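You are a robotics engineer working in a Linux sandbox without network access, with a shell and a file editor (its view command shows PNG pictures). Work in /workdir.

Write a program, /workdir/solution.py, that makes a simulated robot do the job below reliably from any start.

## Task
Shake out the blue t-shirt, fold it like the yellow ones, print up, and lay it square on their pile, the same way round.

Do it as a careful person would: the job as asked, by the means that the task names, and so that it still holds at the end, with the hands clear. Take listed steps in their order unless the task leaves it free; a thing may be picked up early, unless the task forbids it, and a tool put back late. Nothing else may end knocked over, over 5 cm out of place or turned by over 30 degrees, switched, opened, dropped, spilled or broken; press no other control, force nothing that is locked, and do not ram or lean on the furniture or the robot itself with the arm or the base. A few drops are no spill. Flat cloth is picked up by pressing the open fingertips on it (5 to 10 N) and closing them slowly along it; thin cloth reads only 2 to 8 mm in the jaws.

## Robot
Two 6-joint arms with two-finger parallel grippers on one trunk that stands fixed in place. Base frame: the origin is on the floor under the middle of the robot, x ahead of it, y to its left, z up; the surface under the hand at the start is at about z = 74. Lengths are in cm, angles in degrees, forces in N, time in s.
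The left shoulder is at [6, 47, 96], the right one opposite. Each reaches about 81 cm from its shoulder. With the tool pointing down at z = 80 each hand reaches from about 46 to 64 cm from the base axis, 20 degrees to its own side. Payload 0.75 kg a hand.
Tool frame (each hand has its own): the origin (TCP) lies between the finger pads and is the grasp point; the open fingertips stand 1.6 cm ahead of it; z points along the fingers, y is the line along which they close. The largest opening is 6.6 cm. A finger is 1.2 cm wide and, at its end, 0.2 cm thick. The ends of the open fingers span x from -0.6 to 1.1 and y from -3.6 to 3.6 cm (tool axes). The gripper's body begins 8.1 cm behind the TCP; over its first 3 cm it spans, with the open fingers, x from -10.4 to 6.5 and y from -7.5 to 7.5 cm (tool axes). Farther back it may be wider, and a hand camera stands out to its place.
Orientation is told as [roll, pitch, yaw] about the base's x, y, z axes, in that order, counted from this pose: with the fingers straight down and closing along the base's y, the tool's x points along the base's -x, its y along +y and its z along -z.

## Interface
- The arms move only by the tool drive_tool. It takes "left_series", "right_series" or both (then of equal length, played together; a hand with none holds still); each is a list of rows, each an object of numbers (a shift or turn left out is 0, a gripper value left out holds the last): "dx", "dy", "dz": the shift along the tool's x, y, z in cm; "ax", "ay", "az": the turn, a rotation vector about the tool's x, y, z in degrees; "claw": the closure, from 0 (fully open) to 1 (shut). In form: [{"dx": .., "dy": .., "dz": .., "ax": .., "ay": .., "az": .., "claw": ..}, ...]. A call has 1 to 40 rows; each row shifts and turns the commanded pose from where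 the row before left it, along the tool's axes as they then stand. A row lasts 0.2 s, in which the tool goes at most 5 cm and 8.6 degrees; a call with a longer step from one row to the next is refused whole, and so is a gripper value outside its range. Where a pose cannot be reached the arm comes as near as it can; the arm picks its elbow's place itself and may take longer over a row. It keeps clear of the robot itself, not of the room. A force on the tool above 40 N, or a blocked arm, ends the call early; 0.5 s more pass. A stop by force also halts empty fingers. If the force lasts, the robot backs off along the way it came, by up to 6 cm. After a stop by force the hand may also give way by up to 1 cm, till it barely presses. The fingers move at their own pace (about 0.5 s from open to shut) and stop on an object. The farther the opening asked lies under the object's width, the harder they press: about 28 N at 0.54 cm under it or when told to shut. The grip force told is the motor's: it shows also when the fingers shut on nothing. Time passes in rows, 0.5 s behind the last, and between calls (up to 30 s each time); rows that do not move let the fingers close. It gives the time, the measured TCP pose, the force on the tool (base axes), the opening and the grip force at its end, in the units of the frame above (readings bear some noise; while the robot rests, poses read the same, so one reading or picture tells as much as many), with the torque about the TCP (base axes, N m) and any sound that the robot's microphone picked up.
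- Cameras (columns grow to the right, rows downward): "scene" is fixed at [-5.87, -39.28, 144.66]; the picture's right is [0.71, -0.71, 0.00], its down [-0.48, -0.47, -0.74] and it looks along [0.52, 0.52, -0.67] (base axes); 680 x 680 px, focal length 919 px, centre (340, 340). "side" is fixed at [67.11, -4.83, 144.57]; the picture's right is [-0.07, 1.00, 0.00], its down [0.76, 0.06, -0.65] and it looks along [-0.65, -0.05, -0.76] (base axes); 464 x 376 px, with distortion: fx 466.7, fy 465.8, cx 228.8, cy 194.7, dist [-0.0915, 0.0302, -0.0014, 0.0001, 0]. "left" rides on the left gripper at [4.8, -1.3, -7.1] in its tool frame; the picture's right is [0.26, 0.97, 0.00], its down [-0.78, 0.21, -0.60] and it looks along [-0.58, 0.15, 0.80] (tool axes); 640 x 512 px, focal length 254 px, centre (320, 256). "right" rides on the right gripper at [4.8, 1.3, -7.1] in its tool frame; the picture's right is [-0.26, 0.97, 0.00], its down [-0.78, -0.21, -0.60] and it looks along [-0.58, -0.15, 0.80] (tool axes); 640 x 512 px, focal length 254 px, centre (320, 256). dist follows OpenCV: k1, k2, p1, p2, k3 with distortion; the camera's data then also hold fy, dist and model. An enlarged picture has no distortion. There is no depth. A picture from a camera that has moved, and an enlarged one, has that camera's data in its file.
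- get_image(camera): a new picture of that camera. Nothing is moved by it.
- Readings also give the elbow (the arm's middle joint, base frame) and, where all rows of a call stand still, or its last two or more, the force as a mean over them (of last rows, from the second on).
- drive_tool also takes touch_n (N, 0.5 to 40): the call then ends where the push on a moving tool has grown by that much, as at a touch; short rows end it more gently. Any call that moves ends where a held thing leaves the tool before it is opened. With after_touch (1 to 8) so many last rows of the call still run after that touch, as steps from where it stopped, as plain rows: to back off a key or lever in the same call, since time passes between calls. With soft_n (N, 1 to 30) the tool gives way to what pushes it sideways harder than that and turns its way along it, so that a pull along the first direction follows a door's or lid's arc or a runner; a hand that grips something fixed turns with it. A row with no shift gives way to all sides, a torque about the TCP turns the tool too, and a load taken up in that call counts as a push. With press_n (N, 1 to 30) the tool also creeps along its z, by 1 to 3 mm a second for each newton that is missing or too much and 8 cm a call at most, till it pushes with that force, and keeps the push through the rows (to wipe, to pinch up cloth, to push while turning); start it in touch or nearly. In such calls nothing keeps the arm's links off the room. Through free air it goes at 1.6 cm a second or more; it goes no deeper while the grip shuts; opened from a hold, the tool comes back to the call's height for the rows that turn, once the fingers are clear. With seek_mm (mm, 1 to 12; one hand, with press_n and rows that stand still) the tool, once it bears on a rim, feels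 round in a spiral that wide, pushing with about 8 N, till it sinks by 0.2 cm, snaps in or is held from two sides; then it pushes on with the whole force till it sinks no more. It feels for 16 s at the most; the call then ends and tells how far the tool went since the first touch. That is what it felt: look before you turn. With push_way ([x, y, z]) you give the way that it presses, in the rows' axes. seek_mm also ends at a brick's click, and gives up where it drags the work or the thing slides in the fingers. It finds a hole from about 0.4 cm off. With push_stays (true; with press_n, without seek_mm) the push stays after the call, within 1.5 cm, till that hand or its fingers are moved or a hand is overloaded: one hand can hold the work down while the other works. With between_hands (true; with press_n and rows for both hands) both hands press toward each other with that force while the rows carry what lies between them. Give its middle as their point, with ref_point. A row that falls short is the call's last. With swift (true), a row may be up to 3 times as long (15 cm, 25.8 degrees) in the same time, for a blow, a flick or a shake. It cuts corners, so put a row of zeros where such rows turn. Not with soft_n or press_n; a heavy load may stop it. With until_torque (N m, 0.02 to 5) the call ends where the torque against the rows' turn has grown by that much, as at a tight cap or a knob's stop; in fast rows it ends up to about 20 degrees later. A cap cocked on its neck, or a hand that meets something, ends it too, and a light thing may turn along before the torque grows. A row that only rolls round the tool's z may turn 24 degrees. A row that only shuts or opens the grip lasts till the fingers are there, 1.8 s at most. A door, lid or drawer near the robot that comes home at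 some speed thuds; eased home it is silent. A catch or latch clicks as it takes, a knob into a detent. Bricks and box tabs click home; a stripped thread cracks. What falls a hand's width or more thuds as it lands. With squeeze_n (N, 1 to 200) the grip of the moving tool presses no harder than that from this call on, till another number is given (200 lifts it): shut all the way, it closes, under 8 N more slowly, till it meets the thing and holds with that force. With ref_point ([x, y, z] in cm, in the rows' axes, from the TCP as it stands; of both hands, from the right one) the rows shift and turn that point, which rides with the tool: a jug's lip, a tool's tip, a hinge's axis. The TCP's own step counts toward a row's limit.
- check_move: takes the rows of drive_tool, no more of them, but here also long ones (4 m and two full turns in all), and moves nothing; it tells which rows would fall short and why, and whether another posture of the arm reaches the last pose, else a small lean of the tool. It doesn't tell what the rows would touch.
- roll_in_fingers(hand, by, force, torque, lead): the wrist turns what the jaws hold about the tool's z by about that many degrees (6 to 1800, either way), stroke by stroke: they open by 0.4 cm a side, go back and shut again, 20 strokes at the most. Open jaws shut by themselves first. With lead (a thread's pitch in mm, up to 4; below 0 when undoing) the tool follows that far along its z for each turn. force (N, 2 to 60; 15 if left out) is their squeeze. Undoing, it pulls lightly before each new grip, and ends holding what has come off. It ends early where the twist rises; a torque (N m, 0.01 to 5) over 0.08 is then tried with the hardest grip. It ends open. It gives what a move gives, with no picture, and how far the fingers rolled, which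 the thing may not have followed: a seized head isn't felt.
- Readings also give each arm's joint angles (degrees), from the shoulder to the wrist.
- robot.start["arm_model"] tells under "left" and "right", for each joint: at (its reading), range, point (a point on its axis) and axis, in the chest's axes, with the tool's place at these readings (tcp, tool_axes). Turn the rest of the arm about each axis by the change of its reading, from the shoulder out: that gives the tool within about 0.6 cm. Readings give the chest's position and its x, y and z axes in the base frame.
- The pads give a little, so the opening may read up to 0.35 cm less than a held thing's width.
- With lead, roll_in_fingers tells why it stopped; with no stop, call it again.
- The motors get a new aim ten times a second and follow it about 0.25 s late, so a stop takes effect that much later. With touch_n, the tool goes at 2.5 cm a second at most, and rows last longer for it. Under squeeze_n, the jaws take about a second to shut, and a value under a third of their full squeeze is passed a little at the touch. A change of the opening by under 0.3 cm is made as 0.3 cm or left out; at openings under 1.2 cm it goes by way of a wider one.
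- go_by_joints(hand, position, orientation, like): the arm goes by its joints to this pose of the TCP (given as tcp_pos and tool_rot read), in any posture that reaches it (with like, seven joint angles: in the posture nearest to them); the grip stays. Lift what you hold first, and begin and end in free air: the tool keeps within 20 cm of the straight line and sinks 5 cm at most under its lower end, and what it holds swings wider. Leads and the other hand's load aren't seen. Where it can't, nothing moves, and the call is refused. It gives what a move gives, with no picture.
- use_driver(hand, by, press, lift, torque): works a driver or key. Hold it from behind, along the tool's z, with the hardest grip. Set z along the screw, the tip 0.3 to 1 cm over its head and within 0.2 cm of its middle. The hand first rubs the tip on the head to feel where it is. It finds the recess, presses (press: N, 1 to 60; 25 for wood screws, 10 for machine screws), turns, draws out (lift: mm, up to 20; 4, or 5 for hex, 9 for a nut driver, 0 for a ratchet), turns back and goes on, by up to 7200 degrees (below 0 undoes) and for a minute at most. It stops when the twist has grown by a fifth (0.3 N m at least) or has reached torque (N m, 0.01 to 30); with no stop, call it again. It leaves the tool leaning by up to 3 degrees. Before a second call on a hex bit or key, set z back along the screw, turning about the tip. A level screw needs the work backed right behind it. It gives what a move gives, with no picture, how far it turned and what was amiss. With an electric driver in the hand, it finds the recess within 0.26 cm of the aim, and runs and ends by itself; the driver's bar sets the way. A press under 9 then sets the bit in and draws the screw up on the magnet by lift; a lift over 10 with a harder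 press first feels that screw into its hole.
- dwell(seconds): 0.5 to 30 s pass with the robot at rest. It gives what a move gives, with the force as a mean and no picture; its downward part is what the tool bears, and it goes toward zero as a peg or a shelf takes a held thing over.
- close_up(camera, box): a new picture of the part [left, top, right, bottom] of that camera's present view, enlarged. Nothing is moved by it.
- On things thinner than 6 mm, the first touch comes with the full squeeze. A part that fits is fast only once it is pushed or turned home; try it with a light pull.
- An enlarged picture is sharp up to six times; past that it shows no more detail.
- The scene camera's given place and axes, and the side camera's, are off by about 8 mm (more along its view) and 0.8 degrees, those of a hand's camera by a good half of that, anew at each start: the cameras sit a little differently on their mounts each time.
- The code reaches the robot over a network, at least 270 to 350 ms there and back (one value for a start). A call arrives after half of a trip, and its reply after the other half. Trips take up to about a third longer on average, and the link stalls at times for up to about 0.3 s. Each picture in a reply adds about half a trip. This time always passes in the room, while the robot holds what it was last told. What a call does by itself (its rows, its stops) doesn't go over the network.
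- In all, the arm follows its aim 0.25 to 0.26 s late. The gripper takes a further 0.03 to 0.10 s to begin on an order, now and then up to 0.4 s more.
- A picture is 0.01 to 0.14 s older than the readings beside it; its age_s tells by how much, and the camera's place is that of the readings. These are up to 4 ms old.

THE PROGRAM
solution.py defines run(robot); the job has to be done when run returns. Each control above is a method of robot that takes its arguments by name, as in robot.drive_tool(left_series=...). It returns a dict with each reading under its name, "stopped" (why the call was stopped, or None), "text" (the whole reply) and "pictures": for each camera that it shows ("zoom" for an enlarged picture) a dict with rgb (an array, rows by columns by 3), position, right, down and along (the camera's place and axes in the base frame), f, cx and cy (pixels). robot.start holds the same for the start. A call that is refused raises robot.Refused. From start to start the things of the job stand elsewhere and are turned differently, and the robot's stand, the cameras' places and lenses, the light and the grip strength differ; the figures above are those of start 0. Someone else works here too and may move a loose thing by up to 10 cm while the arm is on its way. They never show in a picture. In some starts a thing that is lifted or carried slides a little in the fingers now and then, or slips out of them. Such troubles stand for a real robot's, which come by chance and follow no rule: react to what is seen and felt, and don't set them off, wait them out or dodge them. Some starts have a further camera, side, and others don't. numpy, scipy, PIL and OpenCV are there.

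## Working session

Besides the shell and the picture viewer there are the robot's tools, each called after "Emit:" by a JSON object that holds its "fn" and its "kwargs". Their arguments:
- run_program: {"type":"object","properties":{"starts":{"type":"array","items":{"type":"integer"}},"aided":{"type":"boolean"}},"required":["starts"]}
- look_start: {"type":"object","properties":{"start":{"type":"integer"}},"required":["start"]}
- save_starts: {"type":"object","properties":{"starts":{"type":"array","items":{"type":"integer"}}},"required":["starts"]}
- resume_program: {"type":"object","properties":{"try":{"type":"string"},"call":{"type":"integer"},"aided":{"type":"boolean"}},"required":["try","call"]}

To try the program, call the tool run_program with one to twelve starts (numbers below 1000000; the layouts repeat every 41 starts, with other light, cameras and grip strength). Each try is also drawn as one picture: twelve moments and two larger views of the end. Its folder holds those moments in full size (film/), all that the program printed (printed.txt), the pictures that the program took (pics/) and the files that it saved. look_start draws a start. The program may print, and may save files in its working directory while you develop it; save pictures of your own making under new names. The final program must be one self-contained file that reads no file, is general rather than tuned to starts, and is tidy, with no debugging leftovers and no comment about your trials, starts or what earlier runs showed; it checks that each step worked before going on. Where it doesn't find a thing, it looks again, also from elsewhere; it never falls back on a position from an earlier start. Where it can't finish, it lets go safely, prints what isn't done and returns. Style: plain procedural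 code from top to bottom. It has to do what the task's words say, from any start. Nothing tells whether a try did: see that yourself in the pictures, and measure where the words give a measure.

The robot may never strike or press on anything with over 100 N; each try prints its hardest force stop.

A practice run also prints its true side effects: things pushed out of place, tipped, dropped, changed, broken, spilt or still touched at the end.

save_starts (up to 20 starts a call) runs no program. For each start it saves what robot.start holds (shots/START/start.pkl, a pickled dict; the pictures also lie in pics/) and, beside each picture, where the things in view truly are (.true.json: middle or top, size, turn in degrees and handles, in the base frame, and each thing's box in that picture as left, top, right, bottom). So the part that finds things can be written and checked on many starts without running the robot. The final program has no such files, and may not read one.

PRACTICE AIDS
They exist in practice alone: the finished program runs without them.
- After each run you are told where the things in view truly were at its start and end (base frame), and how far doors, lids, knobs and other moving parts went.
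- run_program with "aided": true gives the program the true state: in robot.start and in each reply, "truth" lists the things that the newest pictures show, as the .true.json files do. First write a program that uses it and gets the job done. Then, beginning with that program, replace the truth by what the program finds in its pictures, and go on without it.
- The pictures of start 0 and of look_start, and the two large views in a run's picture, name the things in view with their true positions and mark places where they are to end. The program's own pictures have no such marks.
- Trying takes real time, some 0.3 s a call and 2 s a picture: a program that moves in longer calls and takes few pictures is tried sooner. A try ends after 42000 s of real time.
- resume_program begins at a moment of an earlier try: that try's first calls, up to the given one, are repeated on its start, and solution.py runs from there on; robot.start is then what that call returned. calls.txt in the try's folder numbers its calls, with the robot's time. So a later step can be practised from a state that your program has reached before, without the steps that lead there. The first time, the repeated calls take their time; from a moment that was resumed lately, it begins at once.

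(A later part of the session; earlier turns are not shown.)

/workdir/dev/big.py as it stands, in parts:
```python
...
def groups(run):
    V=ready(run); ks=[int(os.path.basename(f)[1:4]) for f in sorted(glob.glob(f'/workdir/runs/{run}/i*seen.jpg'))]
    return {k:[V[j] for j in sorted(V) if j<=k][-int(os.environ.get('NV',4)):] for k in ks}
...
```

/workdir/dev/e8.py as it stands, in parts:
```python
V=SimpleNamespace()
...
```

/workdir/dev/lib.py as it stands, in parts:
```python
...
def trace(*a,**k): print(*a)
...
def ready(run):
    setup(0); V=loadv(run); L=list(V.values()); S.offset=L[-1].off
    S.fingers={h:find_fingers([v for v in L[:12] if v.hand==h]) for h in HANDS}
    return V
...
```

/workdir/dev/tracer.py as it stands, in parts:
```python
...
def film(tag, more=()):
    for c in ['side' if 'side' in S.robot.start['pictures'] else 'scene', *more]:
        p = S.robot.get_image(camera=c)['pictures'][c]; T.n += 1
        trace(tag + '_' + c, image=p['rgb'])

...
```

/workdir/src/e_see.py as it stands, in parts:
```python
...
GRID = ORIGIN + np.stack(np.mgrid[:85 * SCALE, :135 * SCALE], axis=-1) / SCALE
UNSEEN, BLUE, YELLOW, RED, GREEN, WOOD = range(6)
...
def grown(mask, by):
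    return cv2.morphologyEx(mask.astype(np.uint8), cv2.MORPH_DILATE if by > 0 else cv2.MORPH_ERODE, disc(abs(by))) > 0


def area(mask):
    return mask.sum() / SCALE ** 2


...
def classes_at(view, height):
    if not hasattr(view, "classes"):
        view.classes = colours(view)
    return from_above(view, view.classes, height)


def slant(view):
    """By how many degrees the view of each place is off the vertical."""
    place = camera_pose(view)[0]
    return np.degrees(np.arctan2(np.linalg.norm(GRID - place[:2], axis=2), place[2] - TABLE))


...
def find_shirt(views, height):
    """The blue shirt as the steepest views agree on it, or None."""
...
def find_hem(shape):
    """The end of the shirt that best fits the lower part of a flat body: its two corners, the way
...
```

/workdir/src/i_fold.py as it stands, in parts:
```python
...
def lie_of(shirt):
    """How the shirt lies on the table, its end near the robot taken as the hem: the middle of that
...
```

View /workdir/v/a.jpg

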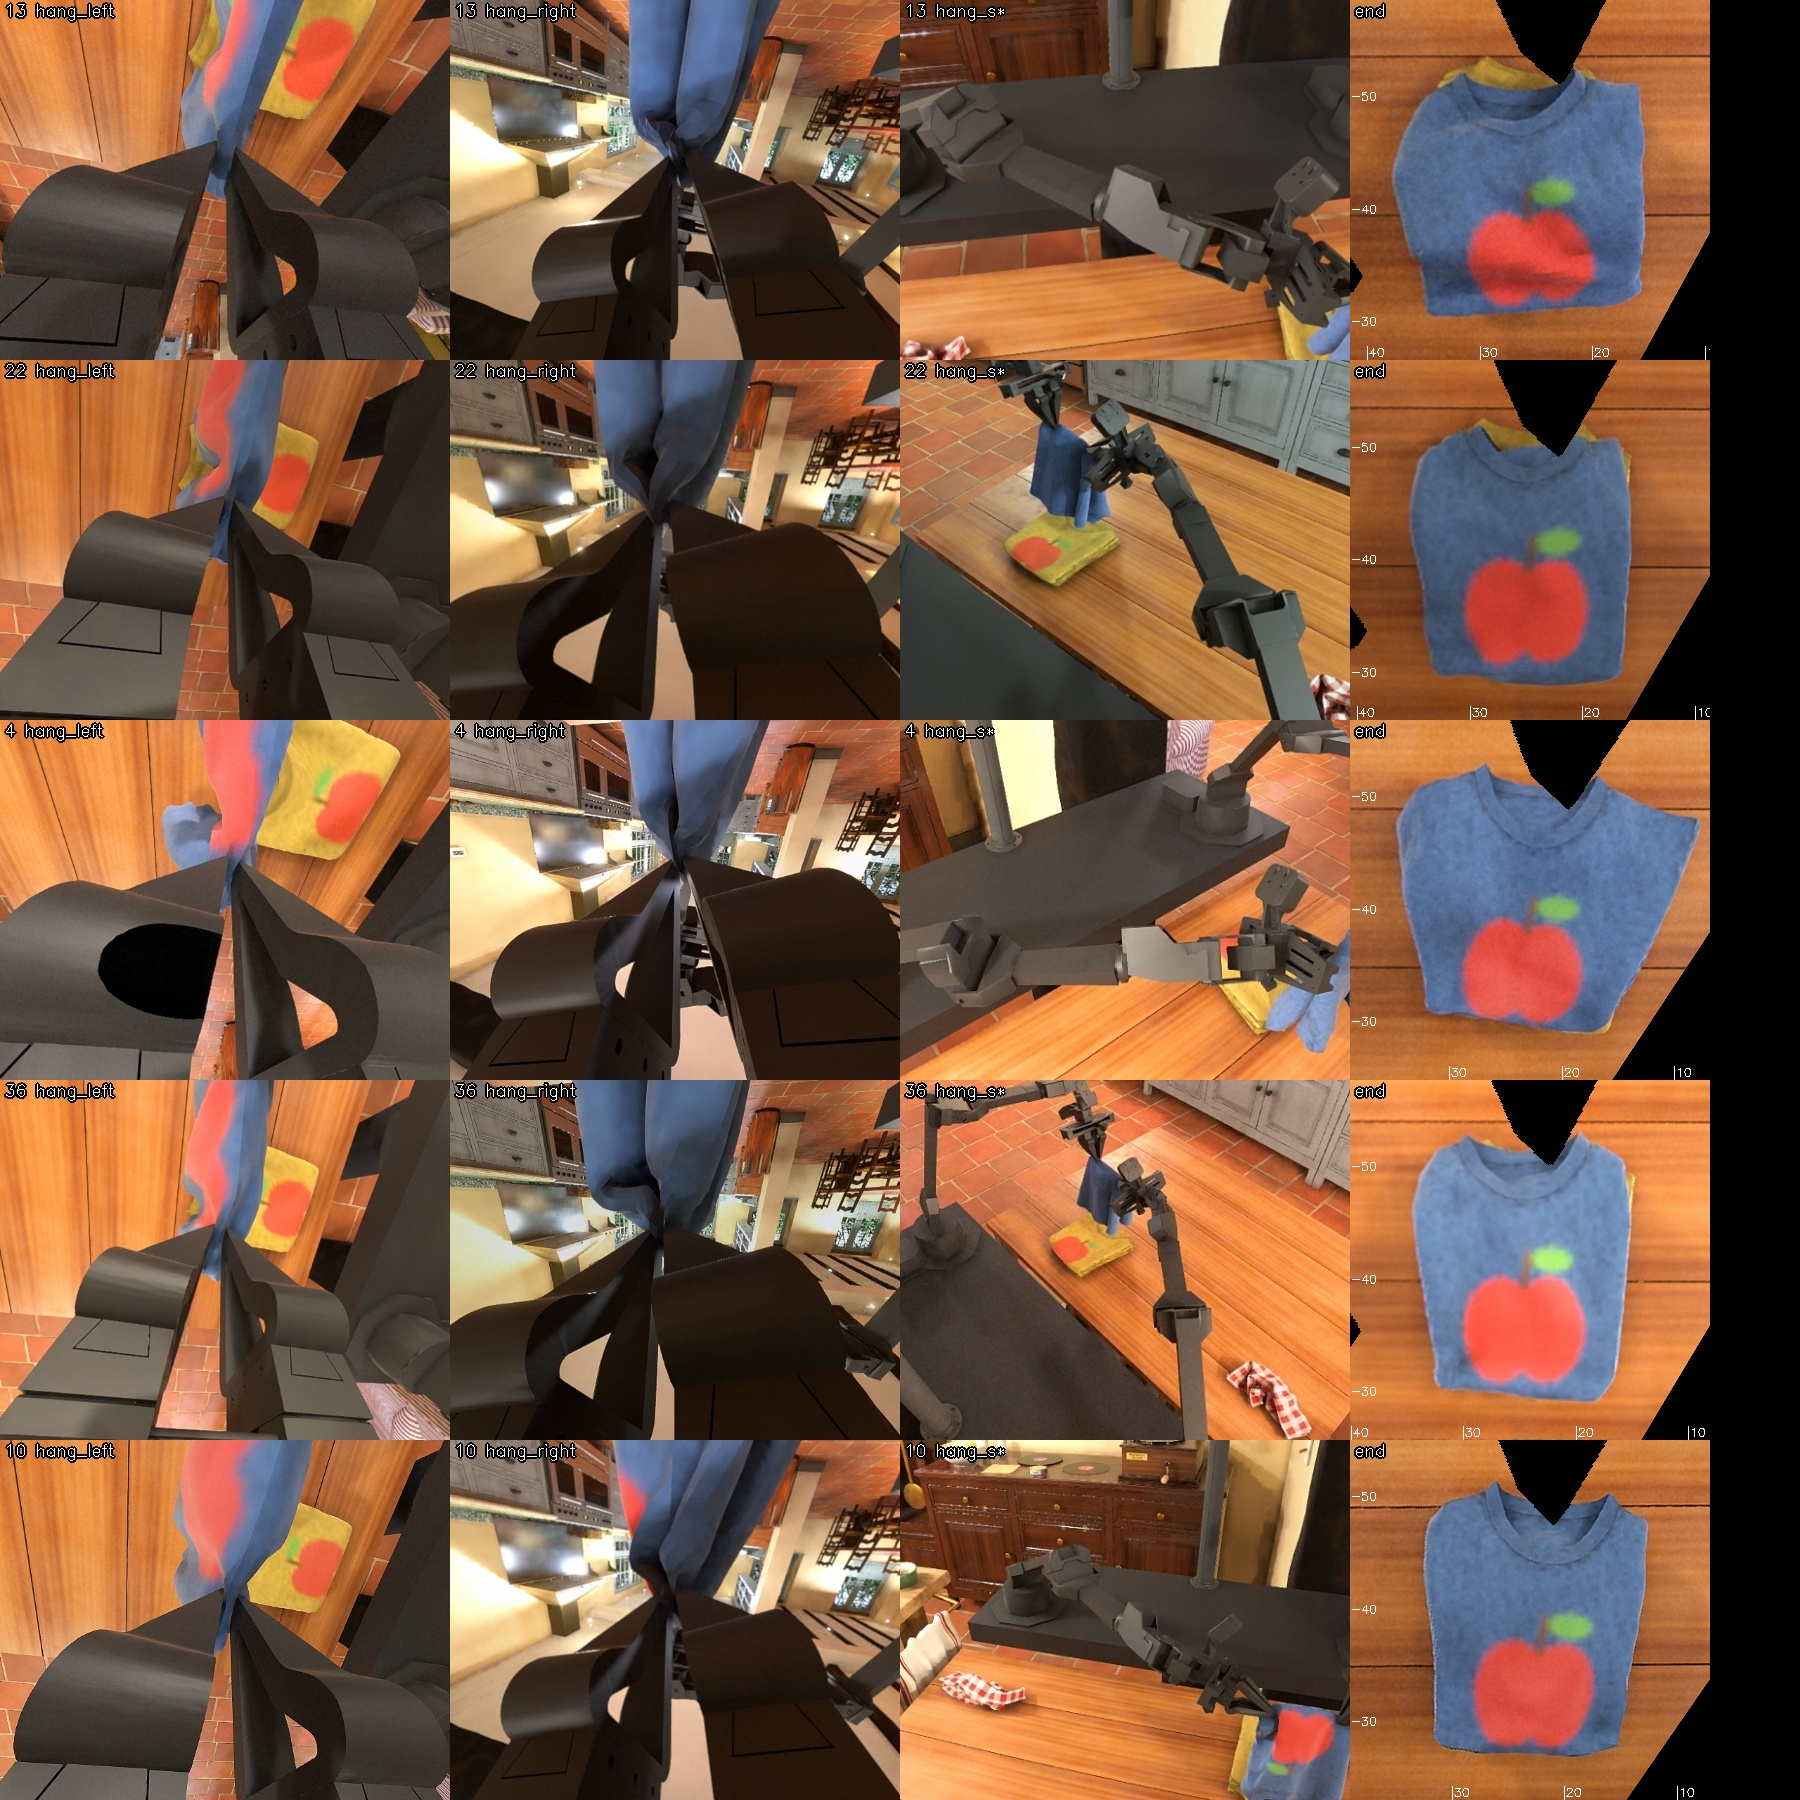

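```bash
cd /workdir; ls runs/011_start10/film; python3 - <<'E'
from PIL import Image
ims=[Image.open(f'runs/011_start{s}/film.png') for s in (10,36,22)]
print([i.size for i in ims])
E
```

```text
00_0s.png
01_19s.png
02_51s.png
03_68s.png
04_88s.png
05_107s.png
06_130s.png
07_162s.png
08_184s.png
09_218s.png
10_245s.png
11_280s.png
[(1280, 1000), (1280, 1000), (1280, 1000)]
```

View /workdir/runs/011_start10/film.png

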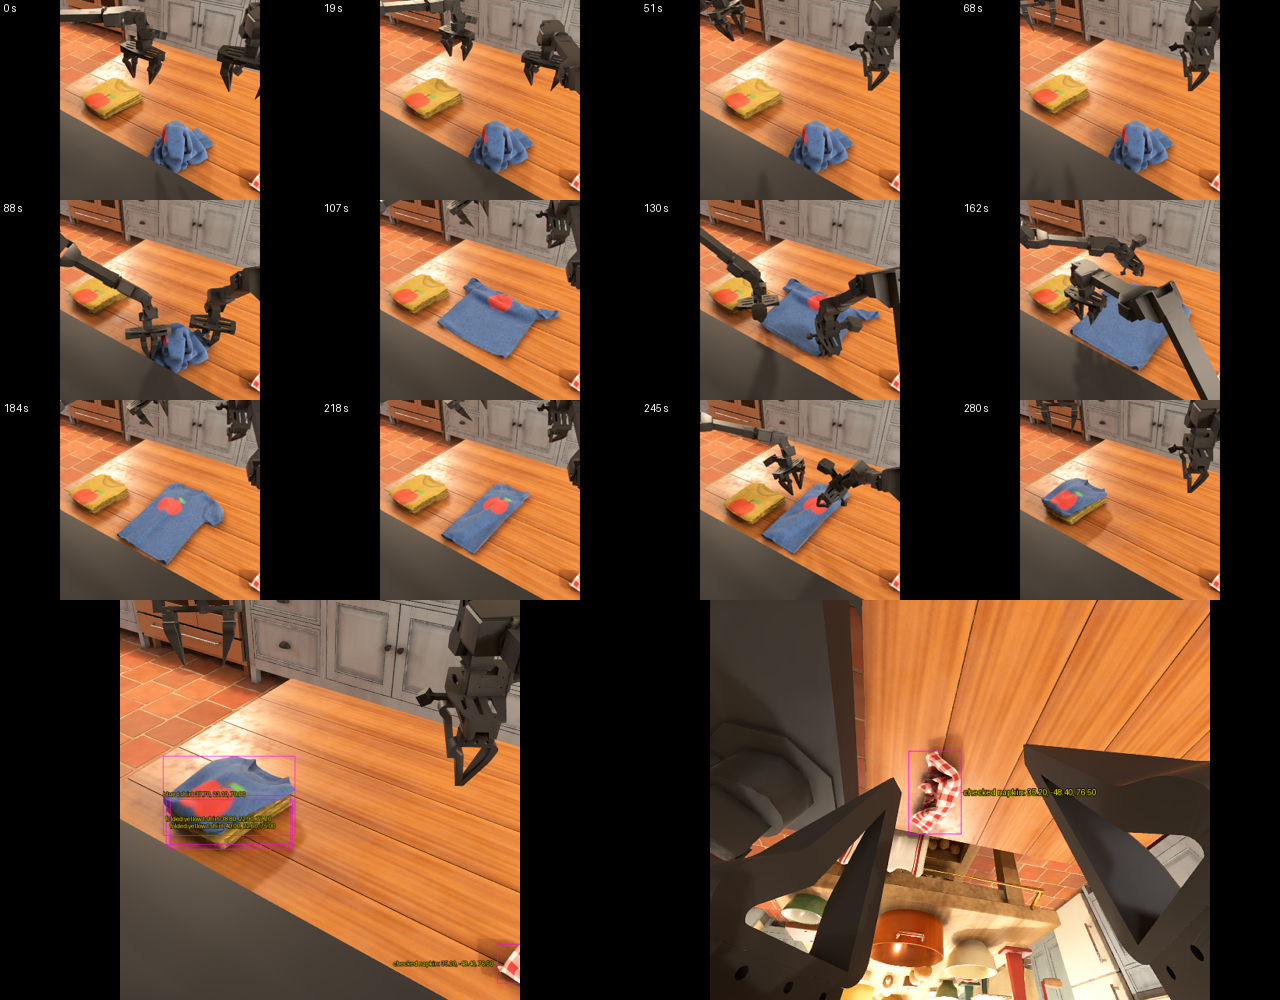

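```bash
cd /workdir; python3 - <<'E'
from PIL import Image
import glob, numpy as np
out=Image.new('RGB',(1800,1200))
for k,s in enumerate((10,36,22,13,4)):
    im=Image.open(sorted(glob.glob(f'runs/011_start{s}/film/*.png'))[-1]).convert('RGB'); a=np.array(im).astype(int)
    m=(a[...,0]>200)&(a[...,1]<110)&(a[...,2]<100)&(abs(a[...,1]-a[...,2])<25); m[:,500:]=0
    y,x=np.median(np.nonzero(m),axis=1)
    out.paste(im.crop((x-100,y-120,x+140,y+120)).resize((600,600),Image.LANCZOS),(k%3*600,k//3*600))
out.save('v/a.jpg',quality=90)
E
```

```text
(no output)
```

View /workdir/v/a.jpg

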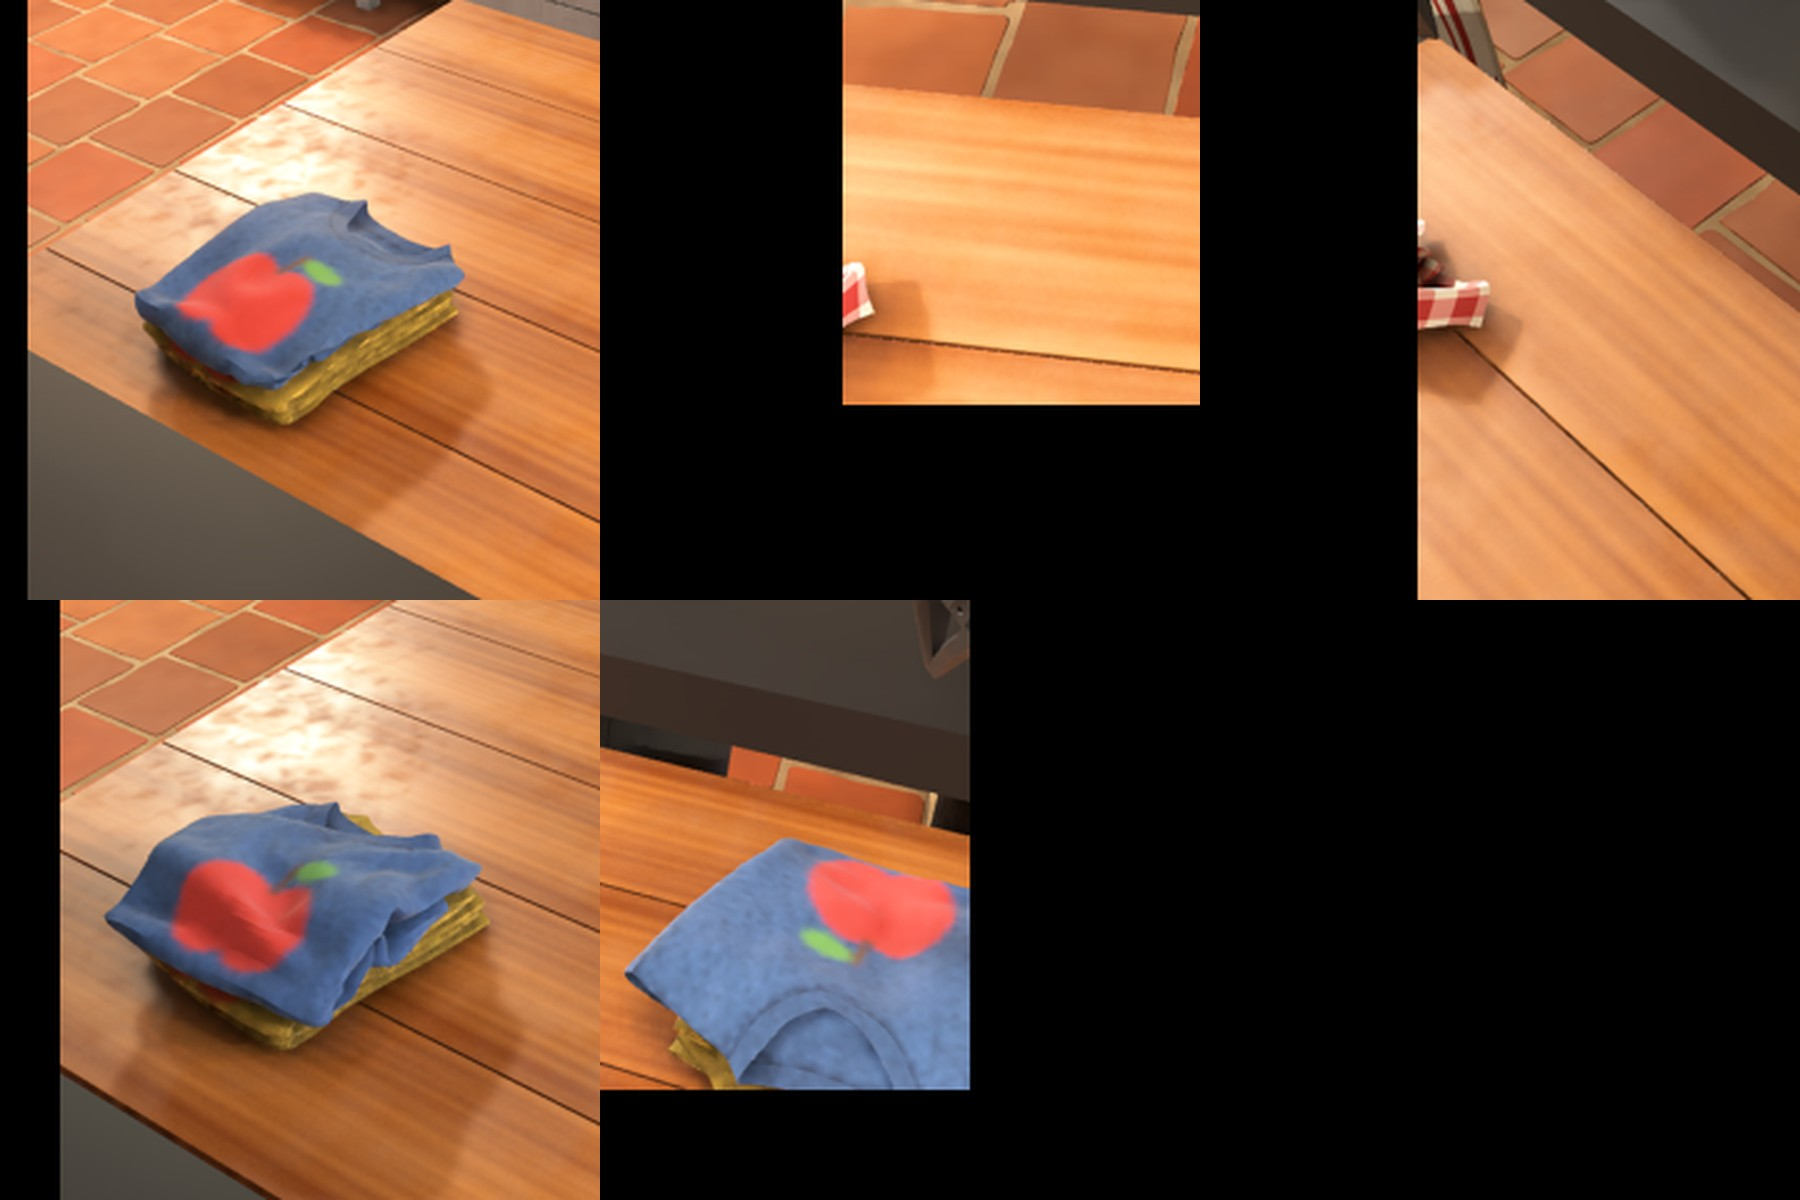

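```bash
cd /workdir; for r in 009 010 011; do for d in runs/${r}_start*; do echo -n "${d:5}: "; grep "^span" $d/trace.txt | awk '{printf "%s:%.0f ",$2,$3}'; grep "^seen" $d/trace.txt | awk '{printf "[%.0f %.0f] ",$2,$3}'; echo; done; done; cd dev; cat lib.py; python3 big.py a 5 6 '(18,76,-32,30)' 011_2:1,2 011_17:1,2 011_27:1,2 011_0:2,3 011_11:2,3 011_25:4,5
```

```text
009_start0: 37:17 40:15 43:14 [285 8] [978 0] [1406 0] [1014 0] [682 0] [683 0] 
009_start10: 37:16 40:16 43:18 [290 2] [1080 0] [1082 0] 
009_start11: 37:17 40:16 43:12 [286 10] [952 0] [1405 0] [1092 0] [697 0] [394 0] [424 73] [424 71] 
009_start13: 37:17 40:12 43:15 [286 13] [983 0] [1419 0] [971 0] [658 0] [400 0] [419 0] 
009_start17: 37:16 40:15 43:14 [284 8] [1023 0] [1418 0] [951 0] [668 0] [466 0] [559 86] [537 83] [528 84] 
009_start18: 37:16 40:14 43:15 [286 14] [996 0] [1426 0] [1052 0] [713 0] [396 0] [428 78] [428 79] 
009_start2: 37:15 40:16 43:13 [283 2] [996 0] [1417 0] [960 0] [640 0] [641 0] 
009_start22: 37:15 40:14 43:14 [288 13] [1022 0] [1434 0] [998 0] [652 0] [421 0] [475 84] [467 84] 
009_start25: 37:17 40:14 43:13 [291 6] [983 0] [1408 0] [958 0] [664 0] [665 0] 
009_start27: 37:16 40:15 43:13 [288 1] [974 0] [1401 0] [943 0] [661 0] [660 0] 
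009_start36: 37:16 40:14 43:13 [286 15] [990 0] [1451 0] [1023 0] [712 0] [379 0] [369 0] 
009_start4: 37:14 40:14 43:12 [279 10] [969 0] [1433 0] [946 0] [670 0] [671 0] 
010_start0: 37:16 40:15 43:14 [286 7] [988 0] [1415 82] [1142 77] [904 72] [543 85] 
010_start10: 37:17 40:16 43:18 [289 2] [1057 0] [1094 0] [864 0] [674 0] [625 0] 
010_start11: 37:17 40:16 43:13 [285 10] [963 0] [1369 80] [1088 78] [838 76] [804 68] 
010_start13: 37:17 40:15 43:14 [287 13] [991 0] [1393 81] [1049 68] [818 70] [823 71] 
010_start17: 37:16 40:15 43:14 [285 9] [979 0] [1340 81] [991 75] [823 69] [829 70] 
010_start18: 37:16 40:14 43:15 [285 14] [1000 0] [1381 80] [1337 78] 
010_start2: 37:17 40:14 43:14 [283 2] [983 0] [1313 83] [1028 79] [824 75] [590 81] 
010_start22: 37:16 40:15 43:14 [287 13] [1019 0] [1361 81] [1088 76] [811 72] [817 72] 
010_start25: 37:18 40:13 43:12 [291 6] [998 0] [1391 81] [1116 79] [865 75] 
010_start27: 37:14 40:15 43:14 [287 1] [978 0] [1382 81] [1052 78] [848 74] [633 77] 
010_start36: 37:16 40:14 43:13 [286 15] [1016 0] [1372 81] [1111 77] [884 76] [546 85] 
010_start4: 37:15 40:14 43:12 [280 11] [996 0] [1389 80] [1110 76] [785 75] [790 74] 
011_start0: 37:16 40:15 43:13 [285 8] [1060 47] [1443 82] [1069 73] 
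011_start10: 37:17 40:16 43:12 [290 2] [1073 60] [1422 80] [1059 75] [672 74] [412 84] 
011_start11: 37:16 40:15 43:14 [286 10] [996 45] [1425 81] [1052 75] 
011_start13: 37:13 40:14 43:14 [286 13] [1034 27] [1422 79] [1090 75] [792 78] [421 73] 
011_start17: 37:10 40:16 43:13 [284 8] [1056 46] [1130 65] 
011_start18: [285 14] [282 16] 
011_start2: 37:16 40:13 43:14 [283 2] [1085 53] [1185 65] 
011_start22: 37:16 40:14 43:14 [286 14] [1105 31] [1419 80] [1059 77] [727 78] [407 89] 
011_start25: 37:14 40:14 43:13 [290 6] [1074 56] [1427 80] [1123 77] [796 75] [743 64] 
011_start27: 37:17 40:14 43:13 [289 1] [1018 44] [1125 57] 
011_start36: 37:14 40:14 43:14 [286 15] [1065 47] [1418 79] [1024 72] [679 77] [396 85] 
011_start4: 37:16 40:14 43:13 [280 10] [1060 46] [1420 81] [1058 76] [694 74] [473 79] 
import os, sys, glob, pickle, json, time
def _src(parts): return ''.join(open(f).read() for f in sorted(glob.glob('/workdir/src/*.py')) if os.path.basename(f)[0] in parts)
for _f in sorted(glob.glob('/workdir/src/[a-y]_*.py')): exec(compile(open(_f).read(),_f,'exec'))
np.set_printoptions(suppress=True,linewidth=200,precision=2)
def trace(*a,**k): print(*a)
from util import load, grid
def setup(s):
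    st=pickle.load(open(f'/workdir/shots/{s%41 if s%41<40 else 0}/start.pkl','rb')); read_arms(st); S.offset={h:np.zeros(12) for h in HANDS}; return st
def loadv(run):
    out={}
    for f in sorted(glob.glob(f'/workdir/runs/{run}/v*.pkl')):
        d,off,truth=pickle.load(open(f,'rb')); v=SimpleNamespace(**d); v.rgb=cv2.imread(f[:-4]+'.png')[...,::-1].copy(); v.truth=truth; v.off=off
        out[int(os.path.basename(f)[1:4])]=v
    return out
def ready(run):
    setup(0); V=loadv(run); L=list(V.values()); S.offset=L[-1].off
    S.fingers={h:find_fingers([v for v in L[:12] if v.hand==h]) for h in HANDS}
    return V
def orth(v,box=(12,82,-50,35),s=6,z=74.2):
    C,R=camera_pose(v); K=np.array([[v.f,0,v.centre[0]],[0,v.f,v.centre[1]],[0,0,1]])
    H=K@R.T@np.array([[0,-1/s,box[1]-C[0]],[-1/s,0,box[3]-C[1]],[0,0,z-C[2]]]); size=(int((box[3]-box[2])*s),int((box[1]-box[0])*s))
    return cv2.warpPerspective(v.rgb,H,size,flags=cv2.WARP_INVERSE_MAP|cv2.INTER_LINEAR)
_t=open('/workdir/dev/tracer.py').read(); exec(_t[_t.index('def show('):])
```

View /workdir/v/a.jpg

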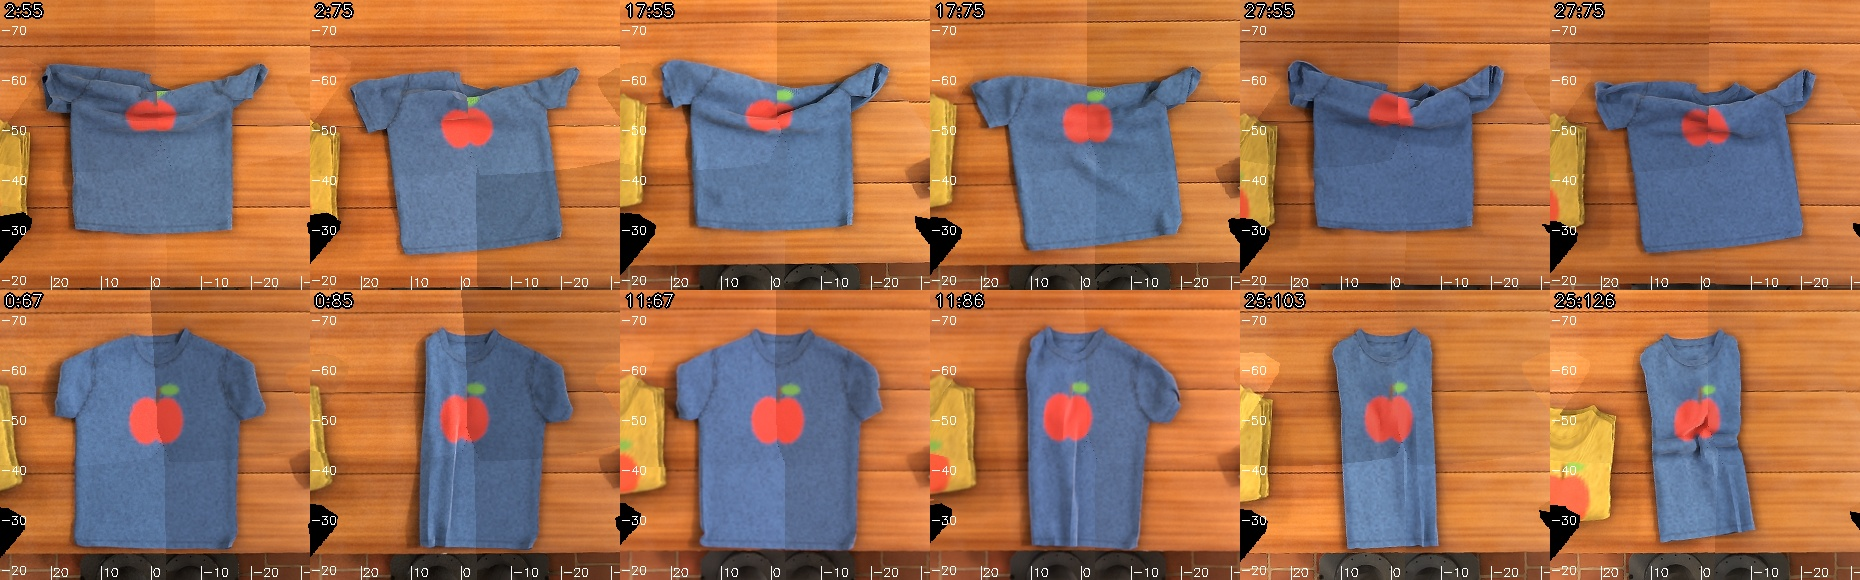

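```bash
cd /workdir; for s in 13 22 2 4 36 10 17 25 27; do echo "== $s"; grep -E "^(pile|draw|push|reach)" runs/011_start$s/trace.txt | cut -c1-120; done; grep -h "V.take_gap\|V\.gap\|V.tip\|take" runs/010_start0/solution.py | cut -c1-220
```

```text
== 13
pile [45.31 31.7 ] 3.80 4.00 22.07 18.82 -31.40
pile [45.38 31.95] 4.10 22.03 18.64 []
draw 25.21 9.56 8 -120.36 -8.91
push [-4.04 -6.9 ] -8.91 -30.00 7.95 -85.90 12
pile [42.6 25.5] 0.10 22.32 18.50 []
reach 10.80 16.23
== 22
pile [45.22 32.64] -3.07 3.50 22.18 18.95 -31.40
pile [45.32 32.76] -1.45 22.39 18.80 []
draw 25.78 6.06 11 -121.45 0.00
push [-5.74 -9.38] 0.00 -30.00 5.43 -91.45 12
pile [41.74 24.6 ] -1.76 22.68 18.65 []
reach 8.13 14.93
== 2
pile [41.21 21.62] 9.86 4.00 22.32 18.60 -36.60
pile [41.2  21.68] 10.05 22.19 18.59 []
push [-1.08 12.37] -10.05 -0.02 1.87 100.05 10
pile [39.89 33.43] 2.54 22.07 18.34 []
== 4
pile [41.15 29.38] -24.80 4.00 22.33 19.13 -31.60
pile [41.11 29.77] -23.93 21.96 18.52 []
push [-0.54  6.13] 0.00 28.93 -5.12 66.07 12
pile [40.71 35.27] -20.05 21.91 18.38 []
draw 25.08 5.06 13 -87.80 14.49
push [  0.5  -12.99] 14.49 15.00 -5.03 -110.05 12
pile [40.83 22.79] -6.70 21.90 18.33 []
reach 3.53 12.41
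== 36
pile [46.27 24.57] 34.94 4.00 22.03 18.54 -31.40
pile [46.25 24.62] 34.57 22.13 18.60 []
push [-1.07 12.27] -32.03 -13.55 8.24 124.57 8
pile [44.99 36.65] 3.49 21.94 18.63 []
draw 32.97 7.06 14 -104.11 -5.20
push [ -3.41 -13.58] -5.20 -15.00 3.35 -86.51 12
pile [41.72 24.04] -4.40 22.04 18.42 []
reach 6.85 14.02
== 10
pile [40.87 26.48] -10.45 4.00 22.09 18.86 -36.60
pile [40.95 26.67] -9.37 22.06 18.58 []
push [-0.64  7.26] 0.00 14.37 -2.38 80.63 12
pile [40.23 33.37] -6.28 22.10 18.32 []
draw 22.14 5.07 11 -94.24 4.09
push [ -0.81 -10.97] 4.09 0.00 -0.86 -96.28 12
pile [39.05 22.99] -2.86 22.14 18.33 []
reach 4.38 13.29
== 17
pile [45.51 30.11] 15.34 3.50 22.35 18.99 -31.00
pile [45.46 30.27] 16.17 22.47 19.02 []
push [-0.44  4.98] -13.00 -4.67 6.78 106.17 12
pile [45.34 34.52] 3.36 22.51 18.77 []
== 25
pile [46.05 19.05] 7.06 4.00 22.10 18.38 -41.00
pile [46.07 19.12] 7.01 22.09 18.59 []
push [-1.26 14.39] -7.01 1.49 0.88 97.01 6
pile [44.49 33.43] 1.03 22.03 18.71 []
draw 26.52 8.21 10 -118.97 0.00
push [-4.84 -8.75] 0.00 -30.00 5.40 -88.97 12
pile [41.1  26.02] 1.38 22.38 18.37 []
reach 10.40 16.56
== 27
pile [41.44 27.96] 1.30 4.00 22.13 18.97 -36.80
pile [41.43 28.17] 1.03 21.95 18.56 []
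push [-0.44  4.98] -1.03 4.48 -0.25 91.03 12
pile [40.92 32.28] 3.75 21.97 18.44 []
    """The frame, leaned away from the shoulder by as little as it takes to reach the place."""
    """The rows that drive_tool takes, each with the goal and the command that it leads to."""
    little as it takes and leaves room for the `other` hand's place; or None. The hand is to turn
    """A leg that takes the held spots to these places, the hands turned by `swing` since the grip.
    """How the shirt lies on the table, its end near the robot taken as the hem: the middle of that
        grips[hand] = grips.get(hand) or plan_grip(hand, far - inset * lie.up, out, near, inset=(0, 0), sweep=0, gap=V.gap)
            grips[other] = plan_grip(other, near + inset * lie.up, out, far, inset=(0, 0), sweep=0, gap=V.gap, slack=20)
        if V.take == 0:
        elif V.take == 1:
    sl=np.where(ims[...,3]>0,[slant(v) for v in views],999); im=np.take_along_axis(ims[...,:3],sl.argmin(0)[None,...,None],0)[0].copy()
    if not hasattr(V,'drawn'): V.drawn=1; draw_pile_near(s.points[:,1].max()+[4,9,7][V.take])
    V.trail=[0,20][k//3%2]; V.over=[1,3][k//6]; V.take=k%2; V.gap=[3.5,4.5][k//2%2]; V.lift=14.5
```

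```bash
cd /workdir/dev; cat > t19.py <<'E'
from lib import *
import big,re
def score(mask,views):
    out=[]
    for v in views:
        ch=classes_at(v,0.3); steep=slant(v)<55
        out+=[area(steep&(ch==WOOD)&grown(mask,-1.0)),area(steep&(ch==BLUE)&~grown(mask,1.5))]
    return np.array(out)
for s in sys.argv[1:]:
    run=f'011_start{s}'; V=ready(run); L=open(f'/workdir/runs/{run}/trace.txt').read().split('\n'); last=None; snaps=[]
    ev=[]
    for i,l in enumerate(L):
        m=re.match(r'#(\d+) snap',l)
        if m: snaps.append(int(m.group(1)))
        if l.startswith('seen'): last=snaps[-4:] if last else [k for k in V if k<=30][-4:]
        if l.startswith('pinch'): ev.append((last,len(snaps)))
    for n,(look,k) in enumerate(ev):
        sh=find_shirt([V[j] for j in look],0.3); hv=[V[j] for j in snaps[k:k+2]]
        r=score(sh.mask,hv); sf=[score(np.roll(sh.mask,(int(dx*5),int(dy*5)),(0,1)),hv) for dx,dy in((3,0),(-3,0),(0,3),(0,-3))]
        print(s,n,r.round(),'| wood',[int(a[::2].sum()) for a in sf],'blue',[int(a[1::2].sum()) for a in sf])
E
python3 t19.py 13 22 4 36 10 25
```

```text
13 0 [ 0. 20.  0. 22.] | wood [0, 8, 8, 10] blue [71, 77, 66, 55]
13 1 [0. 0. 0. 0.] | wood [0, 41, 23, 12] blue [30, 0, 10, 17]
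13 2 [0. 0. 0. 0.] | wood [35, 38, 8, 0] blue [44, 32, 13, 11]
13 3 [0. 0. 0. 0.] | wood [26, 39, 2, 6] blue [31, 34, 11, 14]
13 4 [0. 0. 0. 0.] | wood [0, 1, 55, 47] blue [19, 0, 26, 60]
22 0 [ 0. 63.  0. 31.] | wood [3, 0, 0, 12] blue [112, 107, 73, 142]
22 1 [0. 0. 0. 0.] | wood [0, 37, 19, 12] blue [26, 0, 8, 18]
22 2 [0. 0. 0. 0.] | wood [39, 45, 8, 0] blue [39, 28, 6, 6]
22 3 [0. 0. 0. 0.] | wood [33, 36, 5, 5] blue [34, 32, 11, 12]
22 4 [0. 0. 0. 0.] | wood [0, 12, 17, 16] blue [36, 0, 37, 14]Traceback (most recent call last):
  File "/workdir/dev/t19.py", line 19, in <module>
    r=score(sh.mask,hv); sf=[score(np.roll(sh.mask,(int(dx*5),int(dy*5)),(0,1)),hv) for dx,dy in((3,0),(-3,0),(0,3),(0,-3))]
            ^^^^^^^
AttributeError: 'NoneType' object has no attribute 'mask'
```

```bash
cd /workdir/dev; cat > t20.py <<'E'
from lib import *
import big, lib
lib.trace=lambda *a,**k:None
for run in sys.argv[1:]:
    G=big.groups(run)
    for n,k in enumerate(G):
        if n==0: continue
        sh=find_shirt(G[k],0.3)
        try: lie=lie_of(sh)
        except Exception as e: print(run,n,'no lie'); continue
        A=np.array([lie.up,lie.across]).T; P=(sh.points-lie.hem)@A
        ink=(GRID[sh.ink].mean(0)-lie.hem)@A if sh.ink.any() else np.zeros(2)
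        hem=find_hem(sh).misfit if n<3 else 0
        print(run,n,'area %.0f ink %.0f'%(area(sh.mask),area(sh.ink)),ink.round(1),'w %.1f l %.1f taper %.1f'%(lie.width,lie.length,lie.taper),'out L %.1f R %.1f'%(P[:,1].max()-lie.width/2,-P[:,1].min()-lie.width/2),'below %.1f'%-P[:,0].min(),'hem %.0f'%hem)
E
python3 t20.py 011_start{0,13,22,4,36,10,11,25,2} 010_start{0,17,2,4}
```

```text
011_start0 1 area 1060 ink 47 [22.9  0.1] w 32.3 l 33.9 taper 2.2 out L 5.3 R 8.3 below 0.4 hem 19
011_start0 2 area 1443 ink 82 [25.4  0.3] w 32.3 l 43.6 taper 0.8 out L 4.3 R 5.3 below 0.3 hem 15
011_start0 3 area 1069 ink 73 [25.6  3.8] w 23.9 l 43.6 taper 2.8 out L 0.4 R 5.8 below 0.3 hem 0
011_start13 1 area 1034 ink 27 [21.1  0.3] w 31.9 l 34.4 taper 1.0 out L 4.6 R 6.2 below 0.3 hem 12
011_start13 2 area 1422 ink 79 [25.4  0.2] w 31.8 l 43.4 taper 1.6 out L 4.4 R 4.7 below 0.3 hem 9
011_start13 3 area 1092 ink 74 [25.5  3.9] w 23.7 l 43.5 taper 1.9 out L 1.1 R 6.9 below 0.2 hem 0
011_start13 4 area 794 ink 79 [25.8 -0.2] w 18.3 l 43.2 taper 2.6 out L 0.4 R 0.7 below 0.2 hem 0
011_start13 5 area 538 ink 93 [5.2 0.2] w 23.9 l 24.3 taper 16.3 out L 0.8 R 1.1 below 0.7 hem 0
011_start22 1 area 1104 ink 31 [22.5  0.5] w 31.7 l 34.2 taper 1.2 out L 5.1 R 7.2 below 0.3 hem 15
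011_start22 2 area 1420 ink 80 [25.4  0.2] w 31.6 l 43.6 taper 1.9 out L 4.9 R 5.3 below 0.2 hem 10
011_start22 3 area 1058 ink 77 [25.5  4.2] w 23.1 l 43.6 taper 2.4 out L 1.5 R 6.8 below 0.2 hem 0
011_start22 4 area 729 ink 77 [25.7 -0.3] w 16.6 l 43.6 taper 2.5 out L 0.4 R 1.4 below 0.2 hem 0
011_start22 5 area 506 ink 110 [ 7.  -0.1] w 21.0 l 25.6 taper 9.3 out L 0.7 R 0.6 below 0.7 hem 0
011_start4 1 area 1059 ink 46 [22.5 -0. ] w 32.1 l 34.1 taper 1.7 out L 5.2 R 7.4 below 0.3 hem 17
011_start4 2 area 1419 ink 82 [25.3 -0. ] w 31.7 l 43.4 taper 3.5 out L 3.7 R 4.5 below 0.3 hem 15
011_start4 3 area 1057 ink 76 [25.3  4.5] w 23.0 l 43.7 taper 0.3 out L 1.4 R 6.1 below 0.3 hem 0
011_start4 4 area 696 ink 73 [25.6  0. ] w 15.9 l 43.6 taper 1.3 out L 0.5 R 0.6 below 0.3 hem 0
011_start4 5 area 846 ink 156 [10.7  1.5] w 41.6 l 28.2 taper 21.2 out L 1.3 R 1.9 below 1.3 hem 0
011_start36 1 area 1065 ink 47 [23.1 -0.1] w 31.9 l 33.9 taper 0.9 out L 5.6 R 7.9 below 0.4 hem 15
011_start36 2 area 1418 ink 79 [25.4  0.3] w 31.8 l 43.5 taper 1.4 out L 4.4 R 3.4 below 0.2 hem 9
011_start36 3 area 1024 ink 72 [25.4  4.4] w 22.6 l 43.3 taper 2.0 out L 0.9 R 6.3 below 0.2 hem 0
011_start36 4 area 682 ink 77 [25.8  0.1] w 15.6 l 43.0 taper 1.4 out L 0.7 R 0.8 below 0.3 hem 0
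011_start36 5 area 500 ink 107 [6.5 0.1] w 20.0 l 25.7 taper 12.6 out L 0.8 R 0.8 below 0.9 hem 0
011_start10 1 area 1073 ink 60 [24.2 -0. ] w 32.0 l 33.6 taper 2.7 out L 5.5 R 6.9 below 0.4 hem 16
011_start10 2 area 1422 ink 80 [25.3  0.2] w 31.8 l 43.5 taper 2.0 out L 4.1 R 4.7 below 0.2 hem 10
011_start10 3 area 1059 ink 75 [25.5  4.1] w 23.0 l 43.6 taper 4.2 out L 1.0 R 6.5 below 0.2 hem 0
011_start10 4 area 676 ink 75 [25.3 -0.7] w 15.5 l 42.9 taper 1.8 out L 0.3 R 1.2 below 0.2 hem 0
011_start10 5 area 515 ink 107 [ 5.8 -0.4] w 20.4 l 26.5 taper 12.5 out L 1.0 R 0.8 below 0.3 hem 0
011_start11 1 area 996 ink 45 [20.9 -0.1] w 31.6 l 34.3 taper -0.4 out L 4.1 R 4.8 below 0.4 hem 15
011_start11 2 area 1424 ink 80 [25.6  0.2] w 31.4 l 43.5 taper 3.6 out L 4.9 R 4.8 below 0.2 hem 13
011_start11 3 area 1051 ink 75 [25.7  4. ] w 22.5 l 43.4 taper 6.5 out L 1.4 R 7.1 below 0.2 hem 0
011_start25 1 area 1073 ink 56 [23.8 -0.2] w 32.2 l 32.9 taper 2.4 out L 5.4 R 7.5 below 0.3 hem 15
011_start25 2 area 1427 ink 80 [25.4  0.3] w 31.6 l 43.8 taper 2.3 out L 4.1 R 5.1 below 0.1 hem 9
011_start25 3 area 1122 ink 77 [25.5  3.7] w 24.7 l 43.7 taper 0.9 out L 1.3 R 6.0 below 0.3 hem 0
011_start25 4 area 799 ink 76 [25.7 -0.5] w 18.4 l 43.4 taper 1.7 out L 1.2 R 0.2 below 0.2 hem 0
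011_start25 5 area 742 ink 63 [23.5 -1.1] w 18.1 l 40.8 taper -5.3 out L 0.5 R 2.0 below 0.1 hem 0
011_start2 1 area 1085 ink 53 [23.3 -0.3] w 31.9 l 34.1 taper 2.3 out L 5.4 R 7.6 below 0.3 hem 13
011_start2 2 area 1186 ink 65 [24.3  0.2] w 32.1 l 36.4 taper 0.3 out L 6.1 R 7.3 below 0.4 hem 12
010_start0 1 area 988 ink 0 [0. 0.] w 32.2 l 28.9 taper -0.9 out L 6.6 R 6.8 below 3.0 hem 11
010_start0 2 area 1415 ink 82 [26.2  0.7] w 31.5 l 43.5 taper -2.0 out L 5.4 R 7.5 below 0.4 hem 12
010_start0 3 area 1142 ink 77 [25.9  3.2] w 25.3 l 42.8 taper 2.2 out L 1.3 R 8.9 below 0.3 hem 0
010_start0 4 area 908 ink 72 [25.9 -0.8] w 21.6 l 43.0 taper -4.3 out L 0.5 R 2.9 below 0.3 hem 0
010_start0 5 area 548 ink 88 [ 7.  -2.7] w 24.9 l 23.8 taper 4.4 out L 0.3 R 0.3 below 0.2 hem 0
010_start17 1 area 979 ink 0 [0. 0.] w 31.9 l 29.0 taper 1.6 out L 6.0 R 7.6 below 2.9 hem 7
010_start17 2 area 1339 ink 81 [22.8  0.3] w 32.1 l 40.4 taper 1.0 out L 7.9 R 4.6 below 0.4 hem 8
010_start17 3 area 991 ink 75 [22.7  3.6] w 23.7 l 39.9 taper 7.4 out L 2.6 R 5.4 below 0.7 hem 0
010_start17 4 area 825 ink 69 [22.9 -1.7] w 20.5 l 40.5 taper -17.9 out L 1.8 R 4.7 below 1.9 hem 0
010_start17 5 area 829 ink 70 [22.7 -1.4] w 20.8 l 40.4 taper -15.7 out L 1.5 R 4.1 below 1.7 hem 0
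010_start2 1 area 983 ink 0 [0. 0.] w 31.8 l 29.2 taper 0.2 out L 6.6 R 7.6 below 2.7 hem 15
010_start2 2 area 1314 ink 83 [22.4  0.5] w 31.7 l 39.9 taper 1.2 out L 8.0 R 3.2 below 0.3 hem 6
010_start2 3 area 1029 ink 79 [22.6  3.3] w 25.3 l 40.1 taper 4.6 out L 3.0 R 3.1 below 1.1 hem 0
010_start2 4 area 827 ink 75 [23.2 -0.4] w 21.1 l 40.1 taper -4.3 out L 3.3 R 0.6 below 0.3 hem 0
010_start2 5 area 595 ink 84 [7.1 0.1] w 25.7 l 25.0 taper 43.0 out L 2.0 R 1.4 below 0.6 hem 0
010_start4 1 area 996 ink 0 [0. 0.] w 32.4 l 28.8 taper -0.8 out L 5.7 R 6.6 below 2.9 hem 14
010_start4 2 area 1388 ink 80 [22.6  0.4] w 32.2 l 40.4 taper 2.2 out L 7.8 R 8.6 below 1.1 hem 15
010_start4 3 area 1109 ink 76 [22.9  3.2] w 25.5 l 40.6 taper 5.0 out L 2.0 R 9.2 below 1.4 hem 0
010_start4 4 area 787 ink 74 [22.6 -0.7] w 19.4 l 40.1 taper 2.7 out L 3.1 R 0.7 below 0.6 hem 0
010_start4 5 area 790 ink 75 [22.5 -0.7] w 19.5 l 40.0 taper 2.2 out L 3.2 R 0.6 below 0.8 hem 0
```

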